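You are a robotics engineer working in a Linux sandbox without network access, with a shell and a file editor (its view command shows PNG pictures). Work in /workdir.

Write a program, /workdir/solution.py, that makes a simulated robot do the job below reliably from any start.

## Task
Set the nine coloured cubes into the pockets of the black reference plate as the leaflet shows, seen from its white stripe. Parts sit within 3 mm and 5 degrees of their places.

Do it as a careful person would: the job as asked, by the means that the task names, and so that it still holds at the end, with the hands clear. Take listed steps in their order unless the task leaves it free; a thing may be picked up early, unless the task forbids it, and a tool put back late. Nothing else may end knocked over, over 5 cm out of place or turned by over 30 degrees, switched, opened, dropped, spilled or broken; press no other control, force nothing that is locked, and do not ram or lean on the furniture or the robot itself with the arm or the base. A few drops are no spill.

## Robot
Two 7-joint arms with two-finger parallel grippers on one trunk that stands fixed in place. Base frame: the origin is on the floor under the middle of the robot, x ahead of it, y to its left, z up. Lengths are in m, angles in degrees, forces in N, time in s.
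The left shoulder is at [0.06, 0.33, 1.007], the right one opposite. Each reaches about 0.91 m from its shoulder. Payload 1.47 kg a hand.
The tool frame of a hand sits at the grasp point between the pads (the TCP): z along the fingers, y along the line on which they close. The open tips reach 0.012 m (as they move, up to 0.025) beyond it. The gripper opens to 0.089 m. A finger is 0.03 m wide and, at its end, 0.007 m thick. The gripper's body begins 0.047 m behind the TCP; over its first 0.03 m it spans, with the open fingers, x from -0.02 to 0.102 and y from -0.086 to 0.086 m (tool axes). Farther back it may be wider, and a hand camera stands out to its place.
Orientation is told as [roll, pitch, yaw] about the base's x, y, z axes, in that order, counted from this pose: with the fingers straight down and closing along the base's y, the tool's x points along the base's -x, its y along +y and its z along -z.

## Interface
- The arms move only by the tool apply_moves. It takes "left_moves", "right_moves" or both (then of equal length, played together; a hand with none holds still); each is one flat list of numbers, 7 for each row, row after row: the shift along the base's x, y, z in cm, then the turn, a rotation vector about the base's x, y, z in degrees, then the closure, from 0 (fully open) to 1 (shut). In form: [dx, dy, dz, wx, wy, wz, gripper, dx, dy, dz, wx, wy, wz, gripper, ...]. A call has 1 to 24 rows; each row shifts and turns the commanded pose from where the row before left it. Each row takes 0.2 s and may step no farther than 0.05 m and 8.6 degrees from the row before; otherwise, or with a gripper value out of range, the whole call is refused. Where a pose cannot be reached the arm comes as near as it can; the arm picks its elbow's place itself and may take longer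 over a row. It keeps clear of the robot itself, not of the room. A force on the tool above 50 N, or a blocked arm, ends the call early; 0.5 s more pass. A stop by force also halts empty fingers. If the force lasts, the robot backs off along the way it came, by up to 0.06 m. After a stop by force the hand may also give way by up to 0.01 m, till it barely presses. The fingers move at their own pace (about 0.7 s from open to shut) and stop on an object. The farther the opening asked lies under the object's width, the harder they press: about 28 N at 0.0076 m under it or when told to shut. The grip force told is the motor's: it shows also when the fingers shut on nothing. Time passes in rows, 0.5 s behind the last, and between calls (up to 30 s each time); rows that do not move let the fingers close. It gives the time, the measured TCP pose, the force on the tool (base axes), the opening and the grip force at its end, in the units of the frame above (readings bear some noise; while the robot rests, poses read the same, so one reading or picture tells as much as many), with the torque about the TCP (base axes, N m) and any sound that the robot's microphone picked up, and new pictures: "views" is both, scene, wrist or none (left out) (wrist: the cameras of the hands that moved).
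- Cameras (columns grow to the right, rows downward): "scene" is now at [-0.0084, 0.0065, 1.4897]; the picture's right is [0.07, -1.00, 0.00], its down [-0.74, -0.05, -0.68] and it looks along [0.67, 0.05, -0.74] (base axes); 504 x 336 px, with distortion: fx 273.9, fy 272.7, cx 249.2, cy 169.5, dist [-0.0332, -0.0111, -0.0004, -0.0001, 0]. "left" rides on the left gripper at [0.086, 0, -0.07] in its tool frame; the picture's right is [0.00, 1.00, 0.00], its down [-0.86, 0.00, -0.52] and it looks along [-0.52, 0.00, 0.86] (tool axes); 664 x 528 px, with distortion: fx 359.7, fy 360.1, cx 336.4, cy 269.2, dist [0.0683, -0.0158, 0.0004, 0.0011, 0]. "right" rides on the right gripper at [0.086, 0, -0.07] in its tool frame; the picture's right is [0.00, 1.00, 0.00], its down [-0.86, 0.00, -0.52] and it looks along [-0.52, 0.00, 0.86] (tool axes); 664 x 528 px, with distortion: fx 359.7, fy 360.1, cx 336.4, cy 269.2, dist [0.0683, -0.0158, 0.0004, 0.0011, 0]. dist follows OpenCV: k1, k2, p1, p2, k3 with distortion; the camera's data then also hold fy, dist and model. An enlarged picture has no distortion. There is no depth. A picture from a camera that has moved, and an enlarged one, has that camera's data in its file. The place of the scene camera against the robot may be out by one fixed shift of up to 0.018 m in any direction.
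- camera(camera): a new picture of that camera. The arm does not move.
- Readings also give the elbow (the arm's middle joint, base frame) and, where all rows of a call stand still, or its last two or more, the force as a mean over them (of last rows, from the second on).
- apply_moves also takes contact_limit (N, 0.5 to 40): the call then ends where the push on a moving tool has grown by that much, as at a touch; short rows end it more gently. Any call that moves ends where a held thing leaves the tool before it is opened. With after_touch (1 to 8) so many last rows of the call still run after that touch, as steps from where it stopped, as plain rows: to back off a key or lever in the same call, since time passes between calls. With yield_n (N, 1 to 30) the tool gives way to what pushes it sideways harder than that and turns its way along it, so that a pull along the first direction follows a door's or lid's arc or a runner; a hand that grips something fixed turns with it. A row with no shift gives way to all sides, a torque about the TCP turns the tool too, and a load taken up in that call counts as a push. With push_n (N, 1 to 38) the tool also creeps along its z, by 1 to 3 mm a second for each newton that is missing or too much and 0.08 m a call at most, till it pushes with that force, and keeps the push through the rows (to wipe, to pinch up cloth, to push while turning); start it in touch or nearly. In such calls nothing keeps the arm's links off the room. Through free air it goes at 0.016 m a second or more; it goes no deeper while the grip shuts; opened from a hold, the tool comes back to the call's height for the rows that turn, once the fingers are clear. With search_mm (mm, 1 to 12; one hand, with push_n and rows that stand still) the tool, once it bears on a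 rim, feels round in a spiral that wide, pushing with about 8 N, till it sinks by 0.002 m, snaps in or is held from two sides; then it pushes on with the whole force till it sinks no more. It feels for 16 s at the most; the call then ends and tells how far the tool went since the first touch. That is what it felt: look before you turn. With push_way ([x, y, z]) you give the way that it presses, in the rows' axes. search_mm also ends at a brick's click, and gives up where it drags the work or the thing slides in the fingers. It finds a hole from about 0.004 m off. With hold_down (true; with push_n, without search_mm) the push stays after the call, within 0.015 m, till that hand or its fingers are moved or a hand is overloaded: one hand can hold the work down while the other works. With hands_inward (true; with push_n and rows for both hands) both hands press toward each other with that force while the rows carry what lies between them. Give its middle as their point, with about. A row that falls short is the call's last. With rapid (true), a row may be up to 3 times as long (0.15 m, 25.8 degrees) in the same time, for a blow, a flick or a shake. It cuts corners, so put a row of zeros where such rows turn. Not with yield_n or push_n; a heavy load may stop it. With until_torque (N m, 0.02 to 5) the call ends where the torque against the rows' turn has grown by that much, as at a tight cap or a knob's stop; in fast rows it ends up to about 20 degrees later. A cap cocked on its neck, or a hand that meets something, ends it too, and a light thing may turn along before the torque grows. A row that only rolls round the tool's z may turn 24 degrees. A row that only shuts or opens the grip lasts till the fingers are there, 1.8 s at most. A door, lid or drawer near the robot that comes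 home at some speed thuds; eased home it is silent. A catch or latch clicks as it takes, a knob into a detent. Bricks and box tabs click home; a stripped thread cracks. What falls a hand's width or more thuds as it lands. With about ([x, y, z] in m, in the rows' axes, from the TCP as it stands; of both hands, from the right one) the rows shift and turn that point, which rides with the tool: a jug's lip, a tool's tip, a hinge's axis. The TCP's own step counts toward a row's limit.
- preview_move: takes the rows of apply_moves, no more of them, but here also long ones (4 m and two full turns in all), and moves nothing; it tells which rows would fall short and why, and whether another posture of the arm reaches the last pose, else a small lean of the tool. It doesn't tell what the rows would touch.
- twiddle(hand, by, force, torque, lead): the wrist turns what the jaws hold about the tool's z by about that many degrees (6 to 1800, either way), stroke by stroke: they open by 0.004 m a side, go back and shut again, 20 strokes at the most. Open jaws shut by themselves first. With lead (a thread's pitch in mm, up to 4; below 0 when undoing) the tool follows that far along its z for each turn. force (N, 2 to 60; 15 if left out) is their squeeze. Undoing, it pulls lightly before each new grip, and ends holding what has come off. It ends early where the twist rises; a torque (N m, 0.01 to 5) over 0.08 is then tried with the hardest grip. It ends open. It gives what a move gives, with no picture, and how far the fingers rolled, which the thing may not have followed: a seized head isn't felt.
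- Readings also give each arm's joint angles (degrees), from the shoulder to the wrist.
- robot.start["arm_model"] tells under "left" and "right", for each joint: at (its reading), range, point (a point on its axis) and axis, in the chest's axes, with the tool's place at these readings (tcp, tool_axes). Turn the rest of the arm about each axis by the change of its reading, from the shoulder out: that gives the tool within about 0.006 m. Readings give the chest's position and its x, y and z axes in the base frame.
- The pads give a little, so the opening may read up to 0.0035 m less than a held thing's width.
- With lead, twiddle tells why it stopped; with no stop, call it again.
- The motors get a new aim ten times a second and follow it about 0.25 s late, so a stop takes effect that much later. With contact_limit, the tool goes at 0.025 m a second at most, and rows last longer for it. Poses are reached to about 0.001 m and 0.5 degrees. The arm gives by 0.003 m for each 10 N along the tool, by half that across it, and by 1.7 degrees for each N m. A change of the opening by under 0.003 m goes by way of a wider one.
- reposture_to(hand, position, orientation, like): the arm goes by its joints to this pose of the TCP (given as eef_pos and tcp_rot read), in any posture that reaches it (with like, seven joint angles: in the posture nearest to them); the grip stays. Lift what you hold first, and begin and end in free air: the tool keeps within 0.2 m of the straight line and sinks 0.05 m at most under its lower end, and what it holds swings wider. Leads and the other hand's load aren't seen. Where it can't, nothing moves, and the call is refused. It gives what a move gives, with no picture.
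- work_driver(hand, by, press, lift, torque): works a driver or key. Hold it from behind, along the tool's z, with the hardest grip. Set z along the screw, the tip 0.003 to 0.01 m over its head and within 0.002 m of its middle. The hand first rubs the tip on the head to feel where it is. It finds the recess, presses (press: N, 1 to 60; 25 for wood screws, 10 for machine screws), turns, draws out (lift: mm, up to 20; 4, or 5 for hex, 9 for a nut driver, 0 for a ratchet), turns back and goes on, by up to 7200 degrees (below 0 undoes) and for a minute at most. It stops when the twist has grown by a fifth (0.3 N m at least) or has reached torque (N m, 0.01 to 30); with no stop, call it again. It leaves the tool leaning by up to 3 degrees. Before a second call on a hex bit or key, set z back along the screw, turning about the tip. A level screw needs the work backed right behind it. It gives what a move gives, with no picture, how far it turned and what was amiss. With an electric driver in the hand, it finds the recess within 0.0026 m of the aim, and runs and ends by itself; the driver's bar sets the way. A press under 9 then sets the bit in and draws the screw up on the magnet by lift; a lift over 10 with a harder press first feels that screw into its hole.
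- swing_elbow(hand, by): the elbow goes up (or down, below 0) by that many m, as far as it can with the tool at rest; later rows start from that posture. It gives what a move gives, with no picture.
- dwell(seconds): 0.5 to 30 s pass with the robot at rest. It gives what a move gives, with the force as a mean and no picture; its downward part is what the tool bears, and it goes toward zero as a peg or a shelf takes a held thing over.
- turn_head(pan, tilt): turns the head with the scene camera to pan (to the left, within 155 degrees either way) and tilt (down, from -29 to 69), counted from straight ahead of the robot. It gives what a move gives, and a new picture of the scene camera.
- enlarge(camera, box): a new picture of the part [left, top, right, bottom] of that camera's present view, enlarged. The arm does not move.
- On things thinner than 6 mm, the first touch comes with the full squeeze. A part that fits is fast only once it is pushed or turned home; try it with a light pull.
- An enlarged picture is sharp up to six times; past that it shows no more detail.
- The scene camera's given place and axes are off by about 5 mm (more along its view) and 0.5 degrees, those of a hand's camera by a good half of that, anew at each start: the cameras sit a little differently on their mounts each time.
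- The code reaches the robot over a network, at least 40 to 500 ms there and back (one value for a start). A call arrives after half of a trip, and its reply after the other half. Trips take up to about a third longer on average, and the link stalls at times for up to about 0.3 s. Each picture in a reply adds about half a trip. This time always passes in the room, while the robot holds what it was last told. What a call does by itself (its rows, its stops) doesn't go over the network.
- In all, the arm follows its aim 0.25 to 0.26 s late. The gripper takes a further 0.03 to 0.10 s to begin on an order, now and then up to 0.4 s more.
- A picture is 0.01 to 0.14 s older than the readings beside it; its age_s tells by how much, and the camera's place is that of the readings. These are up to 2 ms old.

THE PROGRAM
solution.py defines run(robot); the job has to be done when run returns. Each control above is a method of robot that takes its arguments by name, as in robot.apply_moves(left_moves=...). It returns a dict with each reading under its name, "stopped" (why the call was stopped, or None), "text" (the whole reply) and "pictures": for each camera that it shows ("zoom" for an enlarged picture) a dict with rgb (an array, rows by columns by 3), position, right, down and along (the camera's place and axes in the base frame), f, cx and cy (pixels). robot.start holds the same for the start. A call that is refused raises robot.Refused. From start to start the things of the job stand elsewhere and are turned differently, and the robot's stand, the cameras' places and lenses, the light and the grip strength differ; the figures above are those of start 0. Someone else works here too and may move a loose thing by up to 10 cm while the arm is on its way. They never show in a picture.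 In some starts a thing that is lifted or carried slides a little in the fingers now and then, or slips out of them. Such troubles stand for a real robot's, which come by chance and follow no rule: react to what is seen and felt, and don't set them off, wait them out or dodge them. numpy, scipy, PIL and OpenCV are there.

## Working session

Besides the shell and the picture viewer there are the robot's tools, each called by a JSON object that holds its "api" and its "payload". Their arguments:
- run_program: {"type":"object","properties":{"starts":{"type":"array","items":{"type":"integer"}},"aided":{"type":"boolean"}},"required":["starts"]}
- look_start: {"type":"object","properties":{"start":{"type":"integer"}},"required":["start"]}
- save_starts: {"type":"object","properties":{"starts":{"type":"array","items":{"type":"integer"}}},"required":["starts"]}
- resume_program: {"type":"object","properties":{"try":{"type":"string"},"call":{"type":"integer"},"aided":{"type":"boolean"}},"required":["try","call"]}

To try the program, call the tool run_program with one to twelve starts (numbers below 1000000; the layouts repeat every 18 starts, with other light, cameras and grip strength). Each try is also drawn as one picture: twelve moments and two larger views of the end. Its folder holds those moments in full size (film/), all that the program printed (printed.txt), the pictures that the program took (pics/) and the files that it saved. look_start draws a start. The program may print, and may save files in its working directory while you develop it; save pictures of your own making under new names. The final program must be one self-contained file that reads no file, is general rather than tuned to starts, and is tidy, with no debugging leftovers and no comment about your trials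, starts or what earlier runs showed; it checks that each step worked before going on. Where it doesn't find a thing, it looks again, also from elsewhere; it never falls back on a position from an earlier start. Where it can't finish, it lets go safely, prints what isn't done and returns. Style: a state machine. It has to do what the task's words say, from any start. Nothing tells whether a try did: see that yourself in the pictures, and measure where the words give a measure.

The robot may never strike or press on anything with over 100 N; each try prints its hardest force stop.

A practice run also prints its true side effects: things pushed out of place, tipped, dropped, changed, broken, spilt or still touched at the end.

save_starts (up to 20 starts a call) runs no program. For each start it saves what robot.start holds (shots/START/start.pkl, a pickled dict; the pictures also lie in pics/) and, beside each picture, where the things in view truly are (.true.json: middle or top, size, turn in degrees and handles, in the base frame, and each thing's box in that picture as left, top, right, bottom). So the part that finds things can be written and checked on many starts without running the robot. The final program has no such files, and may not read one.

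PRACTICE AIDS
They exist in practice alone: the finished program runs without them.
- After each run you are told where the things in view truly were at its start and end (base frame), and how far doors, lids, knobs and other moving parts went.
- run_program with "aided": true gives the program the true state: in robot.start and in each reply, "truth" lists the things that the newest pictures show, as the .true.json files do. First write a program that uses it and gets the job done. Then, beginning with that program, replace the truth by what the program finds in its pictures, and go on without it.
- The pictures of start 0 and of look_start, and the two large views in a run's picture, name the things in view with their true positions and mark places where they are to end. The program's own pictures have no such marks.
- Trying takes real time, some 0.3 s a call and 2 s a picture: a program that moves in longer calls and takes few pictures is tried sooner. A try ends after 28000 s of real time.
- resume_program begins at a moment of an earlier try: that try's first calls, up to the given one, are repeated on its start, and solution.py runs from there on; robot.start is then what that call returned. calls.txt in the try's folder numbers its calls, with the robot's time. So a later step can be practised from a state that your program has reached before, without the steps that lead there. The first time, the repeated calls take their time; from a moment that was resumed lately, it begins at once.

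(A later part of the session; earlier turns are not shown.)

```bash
    def clearance(self, points, colour):
        """From the plate and from the cubes of other colours."""
        boxes = [(self.plate.raised(-PLATE_HEIGHT / 2), (*PLATE_HALF, PLATE_HEIGHT / 2))]
        boxes += [(cube, CUBE / 2) for name, cube in self.cubes.items()
                  if name != colour and level_distance(cube.p, points[0]) < 0.16]
        return min(box_distance(pose, half, points).min() for pose, half in boxes)

    def strain(self, arm, tool, opening, colour):
        """What speaks against taking the hand down to a pose; infinite where it cannot be done."""
        twist = arm.twist(tool)
        spare = arm.spare_reach(tool.raised(self.bench + 0.102 - tool.p[2]))
        if not -20 < twist < 150 or abs(tool.yaw) > 140 or spare < 0.002:
            return np.inf
        points = tool.place(hand_points(opening))
        wall, room = self.wall_clearance(points), self.clearance(points, colour)
        if wall < 0.0 or room < 0.001:
            return np.inf
        trouble = sum(cost for other, pose, cost in self.troubles
                      if other is arm and level_distance(pose.p, tool.p) < 0.015
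                      and abs(pose.yaw - tool.yaw) < 12 and abs(lean_of(pose) - lean_of(tool)) < 4)
        return (trouble + shortfall(twist, 10, 12) + shortfall(spare, 0.025, 0.012) + shortfall(wall, 0.03, 0.012)
                + shortfall(room, 0.006, 0.0025) + (tool.yaw / 110) ** 2)

    def way(self, arm, colour, cube, held, opening):
        """The best of the tool poses that have a cube, standing where `cube` does, held as `held`."""
        spins = (0, 180) if cube.tilt > 8 else (0, 90, 180, 270)
        tools = (tool_pose(cube.p, cube.yaw + spin, 0) @ held.inverse() for spin in spins)
        return cheapest(Way(self.strain(arm, tool, opening, colour), tool) for tool in tools)

    def is_free(self, colour, point, room):
        return all(level_distance(cube.p, point) > room for name, cube in self.cubes.items() if name != colour)

    def way_to_pocket(self, arm, colour, held):
        place = self.place_of(colour)
        return self.way(arm, colour, place, held, RELEASE_OPENING) if self.is_free(colour, place.p, 0.038) else None

    def picks(self, colour):
        """Errands that are planned as far as the grasp."""
        ways = ((arm, grip, self.way(arm, colour, self.cubes[colour], grip.held, grip.opening))
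                for arm in self.arms for grip in GRIPS)
        return [Errand(colour, arm, grip, way.tool, None, cost=way.cost + grip.cost) for arm, grip, way in ways if way]

    def to_pocket(self, picks):
        ways = ((pick, self.way_to_pocket(pick.arm, pick.colour, pick.grip.held)) for pick in picks)
        return cheapest(replace(pick, drop=way.tool, cost=pick.cost + way.cost) for pick, way in ways if way)

    def free_spots(self, colour):
        """Flat places on the bench that leave room for a cube and the fingers round it."""
        hull = cv2.convexHull(np.array(self.ground, np.float32)[:, :2])
        chosen = []
        for point, room in sorted(self.spots, key=lambda spot: -spot[1]):
            if (cv2.pointPolygonTest(hull, (float(point[0]), float(point[1])), True) > -0.005
                    and beyond_foot(self.sheet, point)[0] < -0.05 and beyond_plate(self.plate, point) > 0.04
                    and self.is_free(colour, point, 0.056)
                    and all(level_distance(point, other) > 0.015 for other, _ in chosen)):
                chosen.append((point, room))
        return chosen

    def to_spot(self, picks, onward):
        """The best errand to a free spot; with onward, one from which the cube can go on to its pocket."""
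        picks = [cheapest(pick for pick in picks if (pick.arm, pick.grip.lean) == key)
                 for key in dict.fromkeys((pick.arm, pick.grip.lean) for pick in picks)]
        if not picks:
            return None
        colour = picks[0].colour
        sequels = [(arm, Grip(lean), self.way_to_pocket(arm, colour, Grip(lean).held))
                   for arm in self.arms for lean in LEANS]
        errands = []
        for (point, room), yaw in itertools.product(self.free_spots(colour), range(0, 90, 15)):
            spot = Pose((*point[:2], self.bench + CUBE / 2 + TRAY_FLOOR / 2), turn("z", yaw))
            later = 0.0
            if onward:
                ways = ((self.way(arm, colour, spot, grip.held, grip.opening), grip.cost + end.cost)
                        for arm, grip, end in sequels if end)
                later = min((way.cost + cost for way, cost in ways if way), default=np.inf)
            for pick in picks if later < np.inf else ():
                way = self.way(pick.arm, colour, spot, pick.grip.held, RELEASE_OPENING)
                if way:
                    cost = (pick.cost + way.cost + later + shortfall(room, 0.032, 0.005)
                            + 3 * level_distance(point, pick.pick.p))
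                    errands.append(replace(pick, drop=way.tool, spot=spot, cost=cost))
        return cheapest(errands)

    def errand_for(self, colour):
        """Straight into the pocket if that is easy, or else by way of a free spot."""
        picks = self.picks(colour)
        direct = self.to_pocket(picks) if self.cubes[colour].tilt < 8 else None
        if direct and direct.cost < 8:
            return direct
        relay = self.to_spot(picks, onward=True)
        return direct if direct and (relay is None or direct.cost < relay.cost + 4) else relay

    def errand_making_room(self, colour):
        """Takes away a cube that is in the way of this one's."""
        ends = np.array([self.cubes[colour].p, self.place_of(colour).p])
        others = sorted(set(self.cubes) - self.seated - {colour},
                        key=lambda name: level_distance(ends, self.cubes[name].p).min())
        helpful = [name for name in others if self.without(name).errand_for(colour)]
        near = [name for name in others if level_distance(ends, self.cubes[name].p).min() < 0.06]
        for name in helpful + near:
            elsewhere = copy.copy(self)
            elsewhere.spots = [spot for spot in self.spots if level_distance(spot[0], self.cubes[name].p) > 0.05]
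            errand = elsewhere.to_spot(self.picks(name), onward=False)
            if errand:
                return errand
        return None

    def without(self, colour):
        other = copy.copy(self)
        other.cubes = {name: cube for name, cube in self.cubes.items() if name != colour}
        other.spots = self.spots + [(self.cubes[colour].p, CUBE)]
        return other

    def route(self, start, end, opening):
        """Waypoints that keep the hand off the leaflet and the equipment on its way."""
        away = -self.sheet.levelled().axes[:, 1]
        at_ends = min(self.wall_clearance(tool.place(hand_points(opening))) for tool in (start, end))
        for back in (0.0, 0.03, 0.06, 0.09):
            a, b = start.shifted(away * back), end.shifted(away * back)
            on_way = min(self.wall_clearance(tool.place(hand_points(opening))) for tool in between(a, b, 0.02))
            if on_way > min(0.02, at_ends - 0.002):
                break
        return [a, b, end] if back else [end]
E
cat > dev/p3_job.py <<'E'


# ------------------------------------------------------------------- the job

HEAD_DIRECTIONS = [(0, 42), (25, 42), (-25, 42), (0, 30), (0, 55)]
MOST_SETBACKS = 40
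MOST_TRIES = 14                     # errands begun for any one colour


class State(enum.Enum):
    PREPARE = "clear the head's view and calibrate the hand cameras"
    READ_LEAFLET = "read the leaflet"
    MEASURE_PLATE = "find and measure the plate"
    SURVEY = "look where everything is"
    SEARCH = "look for a missing cube from elsewhere"
    CHOOSE = "plan the next errand"
    APPROACH = "measure the cube from above"
    GRASP = "grasp the cube"
    CARRY = "carry the cube over its goal"
    ALIGN = "line the cube up with its pocket"
    INSERT = "lower the cube into its pocket"
    DIVERT = "find a free spot for the held cube"
    SET_DOWN = "set the cube down on a free spot"
    RELEASE = "let go of the cube"
    INSPECT = "check the whole plate"
    FINISH = "take the hands clear"
    DONE = "nothing"


class Job:
    """The state machine; each state is the method of its name, which returns the next state."""

    def __init__(self, robot):
        self.robot = robot
        self.arms = [Arm(robot, "left"), Arm(robot, "right")]
        self.head = Head(robot)
        self.world = None
        self.errand = None
        self.held = None            # the cube in the tool's frame
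        self.setbacks = 0
        self.misses = 0             # of the pocket, with the present hold
        self.inspections = 0
        self.tries = dict.fromkeys(COLOURS, 0)
        self.abandoned = {}         # colours with the reason
        self.ruled_out = []         # colours with a place where the hand saw no such cube

    def run(self):
        state = State.PREPARE
        while state is not State.DONE:
            try:
                state = getattr(self, state.name.lower())()
            except self.robot.Refused as refusal:
                state = self.recover(state, refusal)
        self.report()

    def setback(self, what, state):
        print(what)
        self.setbacks += 1
        return state if self.setbacks < MOST_SETBACKS else State.FINISH

    def recover(self, state, refusal):
        what = f"Could not {state.value}: {refusal}"
        if state is State.FINISH:
            print(what)
            return State.DONE
        if self.world is None or self.world.plate is None:
            return self.setback(what, state)
        return self.setback(what, State.DIVERT if any(arm.holds_cube for arm in self.arms) else State.SURVEY)

    def abandon(self, colour, reason):
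        self.abandoned[colour] = reason
        return self.setback(f"The {colour} cube is left out: {reason}.", State.CHOOSE)

    def report(self):
        missing = [colour for colour in COLOURS if self.world is None or colour not in self.world.seated]
        for colour in missing:
            print(f"Not done: the {colour} cube is not in its pocket ({self.abandoned.get(colour, 'stopped early')}).")
        if not missing:
            print("All nine cubes sit in their pockets.")

    def next_colour(self):
        order = sorted(COLOURS, key=lambda colour: POCKETS.index(self.world.pockets[colour]))
        return next((c for c in order if c not in self.world.seated and c not in self.abandoned), None)

    # Moves

    def rise(self, arm):
        target = self.world.above(arm.aim)
        return target.p[2] < arm.aim.p[2] + 0.002 or arm.move(target, step=0.015)

    def travel(self, arm, target, step=0.04):
        """Up, and then over everything to a pose."""
        if self.world is None:
            return arm.move(target, step=step)
        return self.rise(arm) and arm.move(*self.world.route(arm.aim, target, round(arm.width, 2)), step=step)

    def rest(self, arms):
        for arm in arms:
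            if not arm.resting:
                self.travel(arm, arm.rest)
                arm.take_rest_posture()

    def send(self, arm, target, opening):
        """Takes one empty hand out, with the other at rest."""
        self.rest(other for other in self.arms if other is not arm)
        self.rise(arm)
        arm.set_opening(opening)
        return self.travel(arm, target)

    def look_over(self, point, height, twist):
        """A hand's view down on a point; None if neither hand gets there."""
        arm = min(self.arms, key=lambda each: level_distance(each.shoulder, point))
        bearing = arm.bearing(point)
        for back, lean in itertools.product((0.0, 0.03, 0.06, 0.09, 0.12), (0, 10)):
            tool = tool_pose(point + turn("z", bearing) @ (-back, 0, height), bearing + arm.side * twist, lean)
            if (arm.spare_reach(tool) > 0.01
                    and self.world.wall_clearance(tool.place(hand_points(FULL_OPENING))) > 0.035):
                self.send(arm, self.world.above(tool), FULL_OPENING)
                return arm.look()
        return None

    # Looks

    def find_cubes(self, view, colours, height_slack, thorough=()):
        world = self.world
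        return find_cubes(view, colours, world.bench, world.sheet, world.plate, height_slack, thorough, self.ruled_out)

    def update_plate(self, view):
        plate = track_plate(view, self.world.plate) or find_plate(view, self.world.bench, PLATE_ON_BENCH)
        if plate is not None:
            self.world.set_plate(plate)
        return plate is not None

    def update_cubes(self, view, colours, wanted=None):
        """Takes in the loose cubes that a hand's view shows well; tells whether the wanted one is among them."""
        world, seen = self.world, {}
        for colour, fit in self.find_cubes(view, set(colours) - world.seated, 0.003, [wanted]).items():
            expected = colour in world.cubes and level_distance(world.cubes[colour].p, fit.pose.p) < 0.02
            if fit.seen > 0.7 and fit.support > (0.6 if expected and colour == wanted else 0.75):
                seen[colour] = fit.pose
        world.cubes.update(seen)
        return wanted in seen

    def is_seated(self, view, colour):
        fit = fit_seated_cube(view, colour, self.world.place_of(colour))
        return fit.support > 0.75 and fit.seen > 0.7

    def confirm_seated(self, view, colour):
        if self.update_plate(view) and self.is_seated(view, colour):
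            self.world.seated.add(colour)
            self.world.set_plate(self.world.plate)
        return colour in self.world.seated

    def measure_hold(self):
        """Looks how the cube now lies between the pads; returns the view, with the cube masked."""
        arm = self.errand.arm
        view = arm.look()
        fit = fit_held_cube(view, self.errand.colour, arm.tool, self.held)
        if fit.support > 0.6:
            held = arm.tool.inverse() @ fit.pose
            _, swing, spin = rotation_vector(held.axes)
            swing = self.errand.grip.lean if abs(swing - self.errand.grip.lean) < 3 else swing
            self.held = Pose(held.p, turn("z", spin) @ turn("y", swing))
        view.open = view.covering([(arm.tool @ self.held).place(SIGNS * (CUBE / 2 + 0.001))])
        return view

    def slipped(self):
        return self.setback(f"The {self.errand.colour} cube slipped out of the fingers.", State.SURVEY)

    # States

    def prepare(self):
        for arm in self.arms:
            arm.set_opening(FULL_OPENING)
            self.rest([arm])
            best = find_mount(View(arm.picture(), Pose()), arm.tool)
            for shift in ((0.0, -0.08, 0.0), (-0.04, 0.06, 0.04), (0.05, 0.0, 0.05)):
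                if best.support < 0.9:
                    arm.move(arm.rest.shifted(np.multiply(shift, (1, arm.side, 1))))
                    best = best_of([best, find_mount(View(arm.picture(), Pose()), arm.tool)])
            if best.support < 0.6:
                return self.setback(f"The {arm.name} camera does not show its fingers.", State.FINISH)
            arm.mount = best.pose
        self.rest(self.arms)
        return State.READ_LEAFLET

    def read_leaflet(self):
        corners = box_corners((-SHEET_SIZE[0] / 2 - 0.04, -0.04, 0), (SHEET_SIZE[0] / 2 + 0.04, SHEET_SIZE[1] + 0.04, 0))
        for direction in HEAD_DIRECTIONS:
            sheet = find_sheet(self.head.face(direction))
            view = sheet and self.head.zoom(sheet.place(corners))
            sheet = view and (find_sheet(view) or sheet)
            pattern = sheet and read_pattern(view, sheet)
            if pattern:
                self.world = World(self.arms, sheet, pattern)
                return State.MEASURE_PLATE
        return self.setback("The leaflet cannot be read.", State.FINISH)

    def measure_plate(self):
        world = self.world
        for direction in HEAD_DIRECTIONS:
            self.rest(self.arms)
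            self.head.face(direction)
            view = self.head.zoom_around(np.array([0.6, 0.0, world.bench]), 0.7)
            rough = find_plate(view, world.bench, PLATE_FREE)
            view = rough and self.head.zoom_around(rough.p, 0.15)
            rough = view and (find_plate(view, rough.p[2] - PLATE_HEIGHT, PLATE_FREE) or rough)
            for twist in (20, 60) if rough else ():
                view = self.look_over(rough.p, 0.15, twist)
                plate = view and find_plate(view, rough.p[2] - PLATE_HEIGHT, PLATE_FREE)
                if plate is None:
                    continue
                if world.plate is None and np.linalg.norm(plate.p - rough.p) < 0.035:
                    self.head.correction = Pose(plate.p - rough.p)
                    world.sheet = self.head.correction @ world.sheet
                world.bench = plate.p[2] - PLATE_HEIGHT
                world.set_plate(plate)
                world.ground += list(plate.place(SIGNS * (*PLATE_HALF, 0)))
                world.ground += list(world.sheet.place(SIGNS * (SHEET_SIZE[0] / 2, 0, 0)))
                return State.SURVEY
        return self.setback("The plate is not to be found.", State.FINISH)

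    def survey(self):
        world = self.world
        self.rest(self.arms)
        self.head.face(HEAD_DIRECTIONS[0])
        foot = world.sheet.p[0]
        halves = (box_corners((foot - 0.31, -0.07 * side, world.bench), (foot + 0.04, 0.5 * side, world.bench + 0.04))
                  for side in (1, -1))
        views = [view for view in map(self.head.zoom, halves) if view]
        plates = [track_plate(view, world.plate) for view in views]
        if not any(plate and level_distance(plate.p, world.plate.p) < 0.006 for plate in plates):
            return self.setback("The plate is no longer where it was.", State.MEASURE_PLATE)

        found = [self.find_cubes(view, COLOURS, 0.002) for view in views]
        for colour in COLOURS:
            fit = best_of(fits[colour] for fits in found)
            if colour in world.seated:
                if fit.merit < 0.85 or level_distance(fit.pose.p, world.place_of(colour).p) < 0.02:
                    continue
                world.seated.remove(colour)
            if 0 < fit.merit < 0.8:
                view = self.head.zoom_around(fit.pose.p, 0.09)
                if view:
                    view.white = views[0].white
                    fit = best_of([fit, self.find_cubes(view, [colour], 0.002, [colour])[colour]])
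            world.cubes.pop(colour, None)
            if fit.merit > 0.55:
                world.cubes[colour] = fit.pose
            if fit.merit > 0.85 and fit.pose.p[2] > world.bench:
                world.ground.append(fit.pose.p)

        points, rooms = zip(*(flat_places(view, world.bench) for view in views))
        world.spots = [spot for spot in zip(points[0], np.max(rooms, axis=0)) if spot[1] > 0.021]
        return State.CHOOSE

    def search(self):
        world, colour = self.world, self.next_colour()
        self.ruled_out = [entry for entry in self.ruled_out if entry[0] != colour]
        middle = world.sheet.levelled().place([0, -0.15, 0]) * (1, 0, 1)
        points = [world.plate.p] + [middle + (0, y, 0) for y in (0.0, -0.17, 0.17, -0.34, 0.34, -0.5, 0.5)]
        for twist, point in itertools.product((20, 70), points):
            view = self.look_over(point, 0.17, twist)
            if view and self.update_cubes(view, [colour], colour):
                return State.CHOOSE
        return self.abandon(colour, "it is nowhere to be seen")

    def choose(self):
        world, colour = self.world, self.next_colour()
        if colour is None:
            return State.INSPECT
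        self.tries[colour] += 1
        if self.tries[colour] > MOST_TRIES:
            return self.abandon(colour, "it failed too often")
        if colour not in world.cubes:
            return State.SEARCH
        for _ in range(12):
            errand = world.errand_for(colour) or world.errand_making_room(colour)
            if errand is None:
                break
            ends = (errand.pick, errand.drop)
            short = [tool for tool in ends if not errand.arm.can_reach(world.above(tool), tool)]
            if not short:
                self.errand = errand
                return State.APPROACH
            world.troubles += [(errand.arm, tool, np.inf) for tool in short]
        return self.abandon(colour, "neither hand can take it to its pocket")

    def approach(self):
        world, errand = self.world, self.errand
        arm, colour = errand.arm, errand.colour
        expected = world.cubes[colour]
        if not self.send(arm, world.above(errand.pick), errand.grip.opening):
            world.troubles.append((arm, errand.pick, 10.0))
            return self.setback(f"The {arm.name} hand did not get over the {colour} cube.", State.SURVEY)
        view = arm.look()
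        if level_distance(expected.p, world.place_of(colour).p) < 0.015 and self.confirm_seated(view, colour):
            return State.SURVEY
        if beyond_plate(world.plate, expected.p) < 0.05:
            self.update_plate(view)
        if not self.update_cubes(view, COLOURS, colour):
            self.ruled_out.append((colour, expected.p))
            return self.setback(f"The {colour} cube is not under the hand.", State.SURVEY)
        if level_distance(expected.p, world.cubes[colour].p) > 0.025:
            return self.setback(f"The {colour} cube is not where it was.", State.SURVEY)

        picks = [pick for pick in world.picks(colour) if pick.arm is arm and pick.grip.lean == errand.grip.lean
                 and abs(pick.pick.yaw - errand.pick.yaw) < 25]
        pick = cheapest(picks)
        if pick is None or (world.cubes[colour].tilt > 8 and errand.spot is None):
            return State.CHOOSE
        self.errand = replace(errand, grip=pick.grip, pick=pick.pick)
        return State.GRASP

    def grasp(self):
        world, errand = self.world, self.errand
        arm, colour = errand.arm, errand.colour
        arm.set_opening(errand.grip.opening)
        arm.steer(errand.pick.raised(arm.tool.p[2] - errand.pick.p[2] - 0.015))
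        arm.steer(errand.pick, step=0.005, contact_limit=5)
        if arm.tool.p[2] - errand.pick.p[2] < 0.005:
            arm.set_opening(0.0)
        if not arm.holds_cube:
            arm.set_opening(errand.grip.opening)
            world.troubles.append((arm, errand.pick, 3.0))
            return self.setback(f"The fingers did not get hold of the {colour} cube.", State.SURVEY)
        self.held, self.misses = errand.grip.held, 0
        self.ruled_out = [entry for entry in self.ruled_out if entry[0] != colour]
        return State.CARRY

    def carry(self):
        world, errand = self.world, self.errand
        arm, colour = errand.arm, errand.colour
        arrived = self.travel(arm, world.above(errand.drop), step=0.025)
        if not arm.holds_cube:
            return self.slipped()
        if not arrived:
            world.troubles.append((arm, errand.drop, 10.0))
            return self.setback(f"The {colour} cube did not get over its goal.", State.DIVERT)
        view = self.measure_hold()
        plate_seen = self.update_plate(view)
        self.update_cubes(view, set(COLOURS) - {colour})
        if errand.spot is not None:
            if world.is_free(colour, errand.spot.p, 0.045) and beyond_plate(world.plate, errand.spot.p) > 0.03:
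                return State.SET_DOWN
            return self.setback(f"The spot for the {colour} cube is no longer free.", State.DIVERT)
        way = world.way_to_pocket(arm, colour, self.held) if plate_seen else None
        if way is None:
            return self.setback(f"The {colour} cube cannot go into its pocket from here.", State.DIVERT)
        self.errand = replace(errand, drop=way.tool)
        if level_distance(way.tool.p, errand.drop.p) > 0.02 or angle_between(way.tool, errand.drop) > 15:
            return self.setback(f"The {colour} cube needs another way into its pocket.", State.CARRY)
        return State.ALIGN

    def align(self):
        world, arm, colour = self.world, self.errand.arm, self.errand.colour
        if arm.tool.p[2] > self.errand.drop.p[2] + 0.04:
            arm.steer(self.errand.drop.raised(0.038))
        for _ in range(4):
            free = arm.steer(self.errand.drop.raised(POCKET_DEPTH + 0.004), step=0.005, contact_limit=5)
            if not arm.holds_cube:
                return self.slipped()
            if not self.update_plate(self.measure_hold()):
                return self.setback("The plate is not under the hand.", State.CARRY)
            place = world.place_of(colour)
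            yaw = arm.tool.yaw + wrap(place.yaw - arm.tool.yaw, 90)
            drop = tool_pose(place.p, yaw, 0) @ self.held.inverse()
            self.errand = replace(self.errand, drop=drop)
            if level_distance(drop.p, arm.tool.p) > 0.007 or angle_between(drop, arm.tool) > 8:
                return self.setback(f"The {colour} cube is well off its pocket.", State.CARRY)
            if not free and arm.tool.p[2] > drop.p[2] + POCKET_DEPTH + 0.007:
                return self.setback(f"Something is in the way of the {colour} cube.", State.DIVERT)
            if level_distance((arm.tool @ self.held).p, place.p) < 0.0007 and angle_between(drop, arm.tool) < 1.5:
                break
        return State.INSERT

    def insert(self):
        arm, colour, drop = self.errand.arm, self.errand.colour, self.errand.drop
        arm.move(arm.aim.raised(drop.p[2] - arm.tool.p[2] - 0.0015), step=0.002, contact_limit=6)
        if arm.holds_cube and arm.tool.p[2] > drop.p[2] + 0.0025:
            arm.feel_for_pocket()
        if not arm.holds_cube:
            return self.slipped()
        if arm.tool.p[2] < drop.p[2] + 0.005:
            return State.RELEASE
        self.misses += 1
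        return self.setback(f"The {colour} cube missed its pocket.", State.CARRY if self.misses < 3 else State.DIVERT)

    def divert(self):
        errand = self.errand
        self.rise(errand.arm)
        self.errand = self.world.to_spot([replace(errand, cost=0.0)], onward=False)
        if self.errand is None:
            self.errand = replace(errand, drop=errand.pick, spot=(errand.pick @ errand.grip.held).stood_up())
        return State.CARRY

    def set_down(self):
        world, errand = self.world, self.errand
        arm, colour = errand.arm, errand.colour

        def height():
            return cube_corners(arm.tool @ self.held)[:, 2].min() - world.bench

        touched = not arm.move(arm.aim.raised(0.014 - height()), step=0.005, contact_limit=4)
        if not touched:
            touched = not arm.move(arm.aim.raised(-0.005 - height()), step=0.002, contact_limit=4)
        if not arm.holds_cube:
            return self.slipped()
        if touched and height() < TRAY_FLOOR + 0.004:
            return State.RELEASE
        world.spots = [spot for spot in world.spots if level_distance(spot[0], errand.spot.p) > 0.025]
        return self.setback(f"The spot for the {colour} cube is not flat.", State.DIVERT)

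    def release(self):
        arm, colour = self.errand.arm, self.errand.colour
        self.world.cubes[colour] = (arm.tool @ self.held).stood_up()
        arm.set_opening(RELEASE_OPENING)
        self.rise(arm)
        if self.errand.spot is None and not self.confirm_seated(arm.look(), colour):
            return self.setback(f"The {colour} cube does not sit right.", State.SURVEY)
        return State.SURVEY

    def inspect(self):
        world = self.world
        doubtful = set(world.seated)
        for twist in (20, 65, 110):
            view = self.look_over(world.plate.p, 0.15, twist) if doubtful else None
            if view and self.update_plate(view):
                doubtful = {colour for colour in doubtful if not self.is_seated(view, colour)}
        world.seated -= doubtful
        self.inspections += 1
        if doubtful and self.inspections < 4:
            return self.setback(f"Not seen in their pockets: {', '.join(sorted(doubtful))}.", State.SURVEY)
        return State.FINISH

    def finish(self):
        for arm in self.arms:
            if arm.holds_cube:
                self.travel(arm, self.world.above(self.errand.pick), step=0.025)
                arm.move(self.errand.pick.raised(-0.005), step=0.003, contact_limit=4)
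                arm.set_opening(RELEASE_OPENING)
        self.rest(self.arms)
        return State.DONE


def run(robot):
    Job(robot).run()
E
cat > dev/p4_debug.py <<'E'


# ---- development log (not part of the final program)
import time as _time
np.set_printoptions(precision=1, suppress=True, linewidth=220)
def _p(x): return 'None' if x is None else '(%.1f %.1f %.1f y%.1f t%.1f)' % (*(x.p*1000), x.yaw, x.tilt)
_T = [0.0]; _calls = [0]
def _wrap_state(name):
    f = getattr(Job, name)
    def g(self):
        t = _time.process_time(); nxt = f(self); e = self.errand; w = self.world; o = ''
        if name == 'prepare': o = ' '.join('%s mount p %s r %s' % (a.name, np.array2string(a.mount.p*1000, precision=2), np.array2string(rotation_vector(a.mount.axes), precision=3)) for a in self.arms)
        if name == 'read_leaflet' and w: o = _p(w.sheet) + ' ' + ' '.join(w.pockets)
        if name == 'measure_plate' and w: o = 'plate %s bench %.4f head %s sheet %s' % (_p(w.plate), w.bench, self.head.correction.p*1000, _p(w.sheet))
        if name == 'survey': o = ' '.join('%s(%.0f %.0f %.0f)' % (c[:2], *(x.p*1000)) + ('T%.0f' % x.tilt if x.tilt > 4 else '') for c, x in w.cubes.items() if c not in w.seated)
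        if name in ('choose', 'divert') and e and nxt in (State.APPROACH, State.CARRY): o = '%s %s %s pick %s tw%.0f drop %s tw%.0f spot %s cost %.1f' % (e.colour, e.arm.name, (e.grip.lean, e.grip.offset, e.grip.opening), _p(e.pick), e.arm.twist(e.pick), _p(e.drop), e.arm.twist(e.drop), e.spot is not None, e.cost)
        if name == 'approach': o = '%s %s' % (_p(w.cubes.get(e.colour)), (e.grip.lean, e.grip.offset, e.grip.opening))
        if name == 'grasp': o = 'off %s w%.1f' % ((e.arm.tool.p-e.pick.p)*1000, e.arm.width*1000)
        if name in ('carry', 'align', 'insert', 'set_down'): o = 'held %s %s off %s' % (self.held.p*1000, rotation_vector(self.held.axes), (e.arm.tool.p-e.drop.p)*1000) + (' plate ' + _p(w.plate) if name == 'align' else '')
        print('[%d %.0fs %.1fc] %s>%s %s' % (_calls[0], _T[0], _time.process_time()-t, name, nxt.name, o), flush=True)
        return nxt
    setattr(Job, name, g)
for _s in State:
    if _s is not State.DONE: _wrap_state(_s.name.lower())
class _Spy:
    def __init__(s, r): s._r = r; s.start = r.start; s.Refused = r.Refused
    def __getattr__(s, n):
        def f(**k):
            r = getattr(s._r, n)(**k); _calls[0] += 1; _T[0] = r.get('t', _T[0])
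            if r.get('stopped') and 'contact_limit' not in k or 'search_mm' in k or (r.get('stopped') and 'contact' not in r['stopped'] and 'touch' not in r['stopped']): print('   call', _calls[0], n, 'SEARCH' if 'search_mm' in k else '', 'stopped:', str(r.get('stopped'))[:150])
            if n == 'preview_move' and any('fall short' in x for x in r): print('   preview', [str(v)[:200] for x, v in r.items() if 'fall short' in x])
            return r
        return f
def run(robot):
    Job(_Spy(robot)).run()
E
cat > dev/build.sh <<'E'
#!/bin/bash
# usage: dev/build.sh [final]
cd /workdir
if [ "$1" = final ]; then cat dev/p1_vision.py dev/p2_plan.py dev/p3_job.py > solution.py
else cat dev/p1_vision.py dev/p2_plan.py dev/p3_job.py dev/p4_debug.py > solution.py; fi
cat dev/p1_vision.py dev/p2_plan.py dev/p3_job.py > dev/sol.py
python -c "import ast;ast.parse(open('solution.py').read());import sys;sys.path.insert(0,'dev');import sol" && wc -l solution.py
E
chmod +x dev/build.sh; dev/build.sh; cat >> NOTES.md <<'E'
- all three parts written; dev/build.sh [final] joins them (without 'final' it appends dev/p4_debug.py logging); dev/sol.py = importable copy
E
```

```text
1549 solution.py
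```

{"api": "run_program", "payload": {"starts": [1]}}

```text
start 1: the program crashed; ended at 315 s after 196 calls; force stops 0; side effects: ref brown is still touched; picture: runs/007_start1/film.png
truly, at the start (base frame, m): reference plate middle [0.532, 0.326, 0.859], turned -118.0 degrees; reference cube middle [0.579, -0.123, 0.865], turned -65.0 degrees; reference cube middle [0.505, 0.147, 0.865], turned -95.0 degrees; reference cube middle [0.589, 0.042, 0.869], turned 119.0 degrees; reference cube middle [0.432, 0.071, 0.865], turned 90.0 degrees; reference cube middle [0.546, -0.195, 0.865], turned 147.0 degrees; reference cube middle [0.585, 0.18, 0.865], turned 8.0 degrees; reference cube middle [0.515, -0.14, 0.865], turned 74.0 degrees; reference cube middle [0.495, -0.057, 0.869], turned 0.0 degrees; reference cube middle [0.571, 0.104, 0.869], turned -79.0 degrees; shallow tray middle [0.535, 0.015, 0.857], turned -90.0 degrees; electric screwdriver middle [0.691, -0.211, 0.938], turned 72.0 degrees; leaflet middle [0.76, 0.145, 0.983], turned -92.0 degrees; screwdriver button middle [0.675, -0.262, 0.965], slid to -0.0 (shut 0.0, open 0.002); screwdriver stand middle [0.697, -0.193, 0.889], turned -108.0 degrees; screwdriver bit middle [0.705, -0.167, 0.867], turned to 0.0 degrees (shut 0.0, open 360.0)
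truly, at the end (base frame, m): reference plate middle [0.532, 0.326, 0.859], turned -118.0 degrees; reference cube middle [0.601, 0.342, 0.873], turned -28.0 degrees; reference cube middle [0.579, 0.301, 0.873], turned -27.0 degrees; reference cube middle [0.557, 0.259, 0.873], turned 152.0 degrees; reference cube middle [0.537, 0.323, 0.873], turned -119.0 degrees; reference cube middle [0.515, 0.282, 0.873], turned 62.0 degrees; reference cube middle [0.515, -0.14, 0.865], turned 74.0 degrees; reference cube middle [0.495, -0.057, 0.869], turned 0.0 degrees; reference cube middle [0.474, 0.305, 0.922], turned -28.0 degrees; shallow tray middle [0.535, 0.015, 0.857], turned -90.0 degrees; leaflet middle [0.76, 0.145, 0.983], turned -92.0 degrees
truly, parts that move: screwdriver button slides from 0 (shut) to 2 (open) mm: -0 at the start, -0 to -0 on the way, -0 at the end; screwdriver bit turns from 0 (shut) to 360 (open) degrees: 0 at the start, 0 to 0 on the way, 0 at the end; power switch turns from 0 (shut) to 90 (open) degrees: 90 at the start, 90 to 90 on the way, 90 at the end; clamp switch turns from -25 (shut) to 25 (open) degrees: -25 at the start, -25 to -25 on the way, -25 at the end
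or(430 67 865) pi(514 -148 866) br(571 100 869)
[163 256s 0.0c] choose>APPROACH orange left (0, 0.0, 0.046) pick (430.2 66.9 891.4 y1.5 t0.0) tw37 drop (558.7 365.0 898.9 y62.5 t0.0) tw59 spot False cost 0.8
[166 264s 0.4c] approach>GRASP (431.6 71.0 865.0 y-89.6 t0.2) (0, 0.0, 0.046)
[169 271s 0.0c] grasp>CARRY off [ 0.  -0.4 -0.1] w30.3
[172 277s 0.3c] carry>ALIGN held [ 0.2 -0.1 26.6] [ 0.   0.  -0.1] off [ 1.   0.9 50.2]
[177 283s 0.4c] align>INSERT held [-0.8 -0.1 26.8] [ 0.   0.  -0.3] off [-0.1 -0.1 14.1] plate (531.6 325.8 868.7 y-117.6 t0.0)
[178 286s 0.0c] insert>RELEASE held [-0.8 -0.1 26.8] [ 0.   0.  -0.3] off [-0.1  0.4  0.3]
[181 290s 0.2c] release>SURVEY 
[185 295s 0.9c] survey>CHOOSE re(498 -65 865) pi(514 -148 866) br(571 100 869)
[187 295s 0.0c] choose>APPROACH brown left (0, 0.0, 0.046) pick (571.0 100.1 894.7 y10.8 t0.0) tw35 drop (473.3 302.0 899.2 y62.4 t0.0) tw66 spot False cost 0.8
[190 302s 0.3c] approach>GRASP (570.4 103.7 869.3 y10.9 t0.2) (0, 0.0, 0.046)
[193 309s 0.0c] grasp>CARRY off [-0.6 -0.5  0.4] w30.1
The brown cube cannot go into its pocket from here.
[196 314s 0.6c] carry>DIVERT held [-1.2 -0.3 28.9] [ 0.  0. -0.] off [-0.4  1.4 52.6]
Traceback (most recent call last):
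  File "solution.py", line 1549, in run
    Job(_Spy(robot)).run()
    ~~~~~~~~~~~~~~~~~~~~^^
  File "solution.py", line 1118, in run
    state = getattr(self, state.name.lower())()
  File "solution.py", line 1525, in g
    t = _time.process_time(); nxt = f(self); e = self.errand; w = self.world; o = ''
                                    ~^^^^^^
  File "solution.py", line 1459, in divert
    self.errand = self.world.to_spot([replace(errand, cost=0.0)], onward=False)
                  ~~~~~~~~~~~~~~~~~~^^^^^^^^^^^^^^^^^^^^^^^^^^^^^^^^^^^^^^^^^^^
  File "solution.py", line 1013, in to_spot
    for (point, room), yaw in itertools.product(self.free_spots(colour), range(0, 90, 15)):
                                                ~~~~~~~~~~~~~~~^^^^^^^^
  File "solution.py", line 993, in free_spots
    hull = cv2.convexHull(np.array(self.ground, np.float32)[:, :2])
cv2.error: OpenCV(4.12.0) /io/opencv/modules/imgproc/src/convhull.cpp:143: error: (-215:Assertion failed) total >= 0 && (depth == CV_32F || depth == CV_32S) in function 'convexHull'
```

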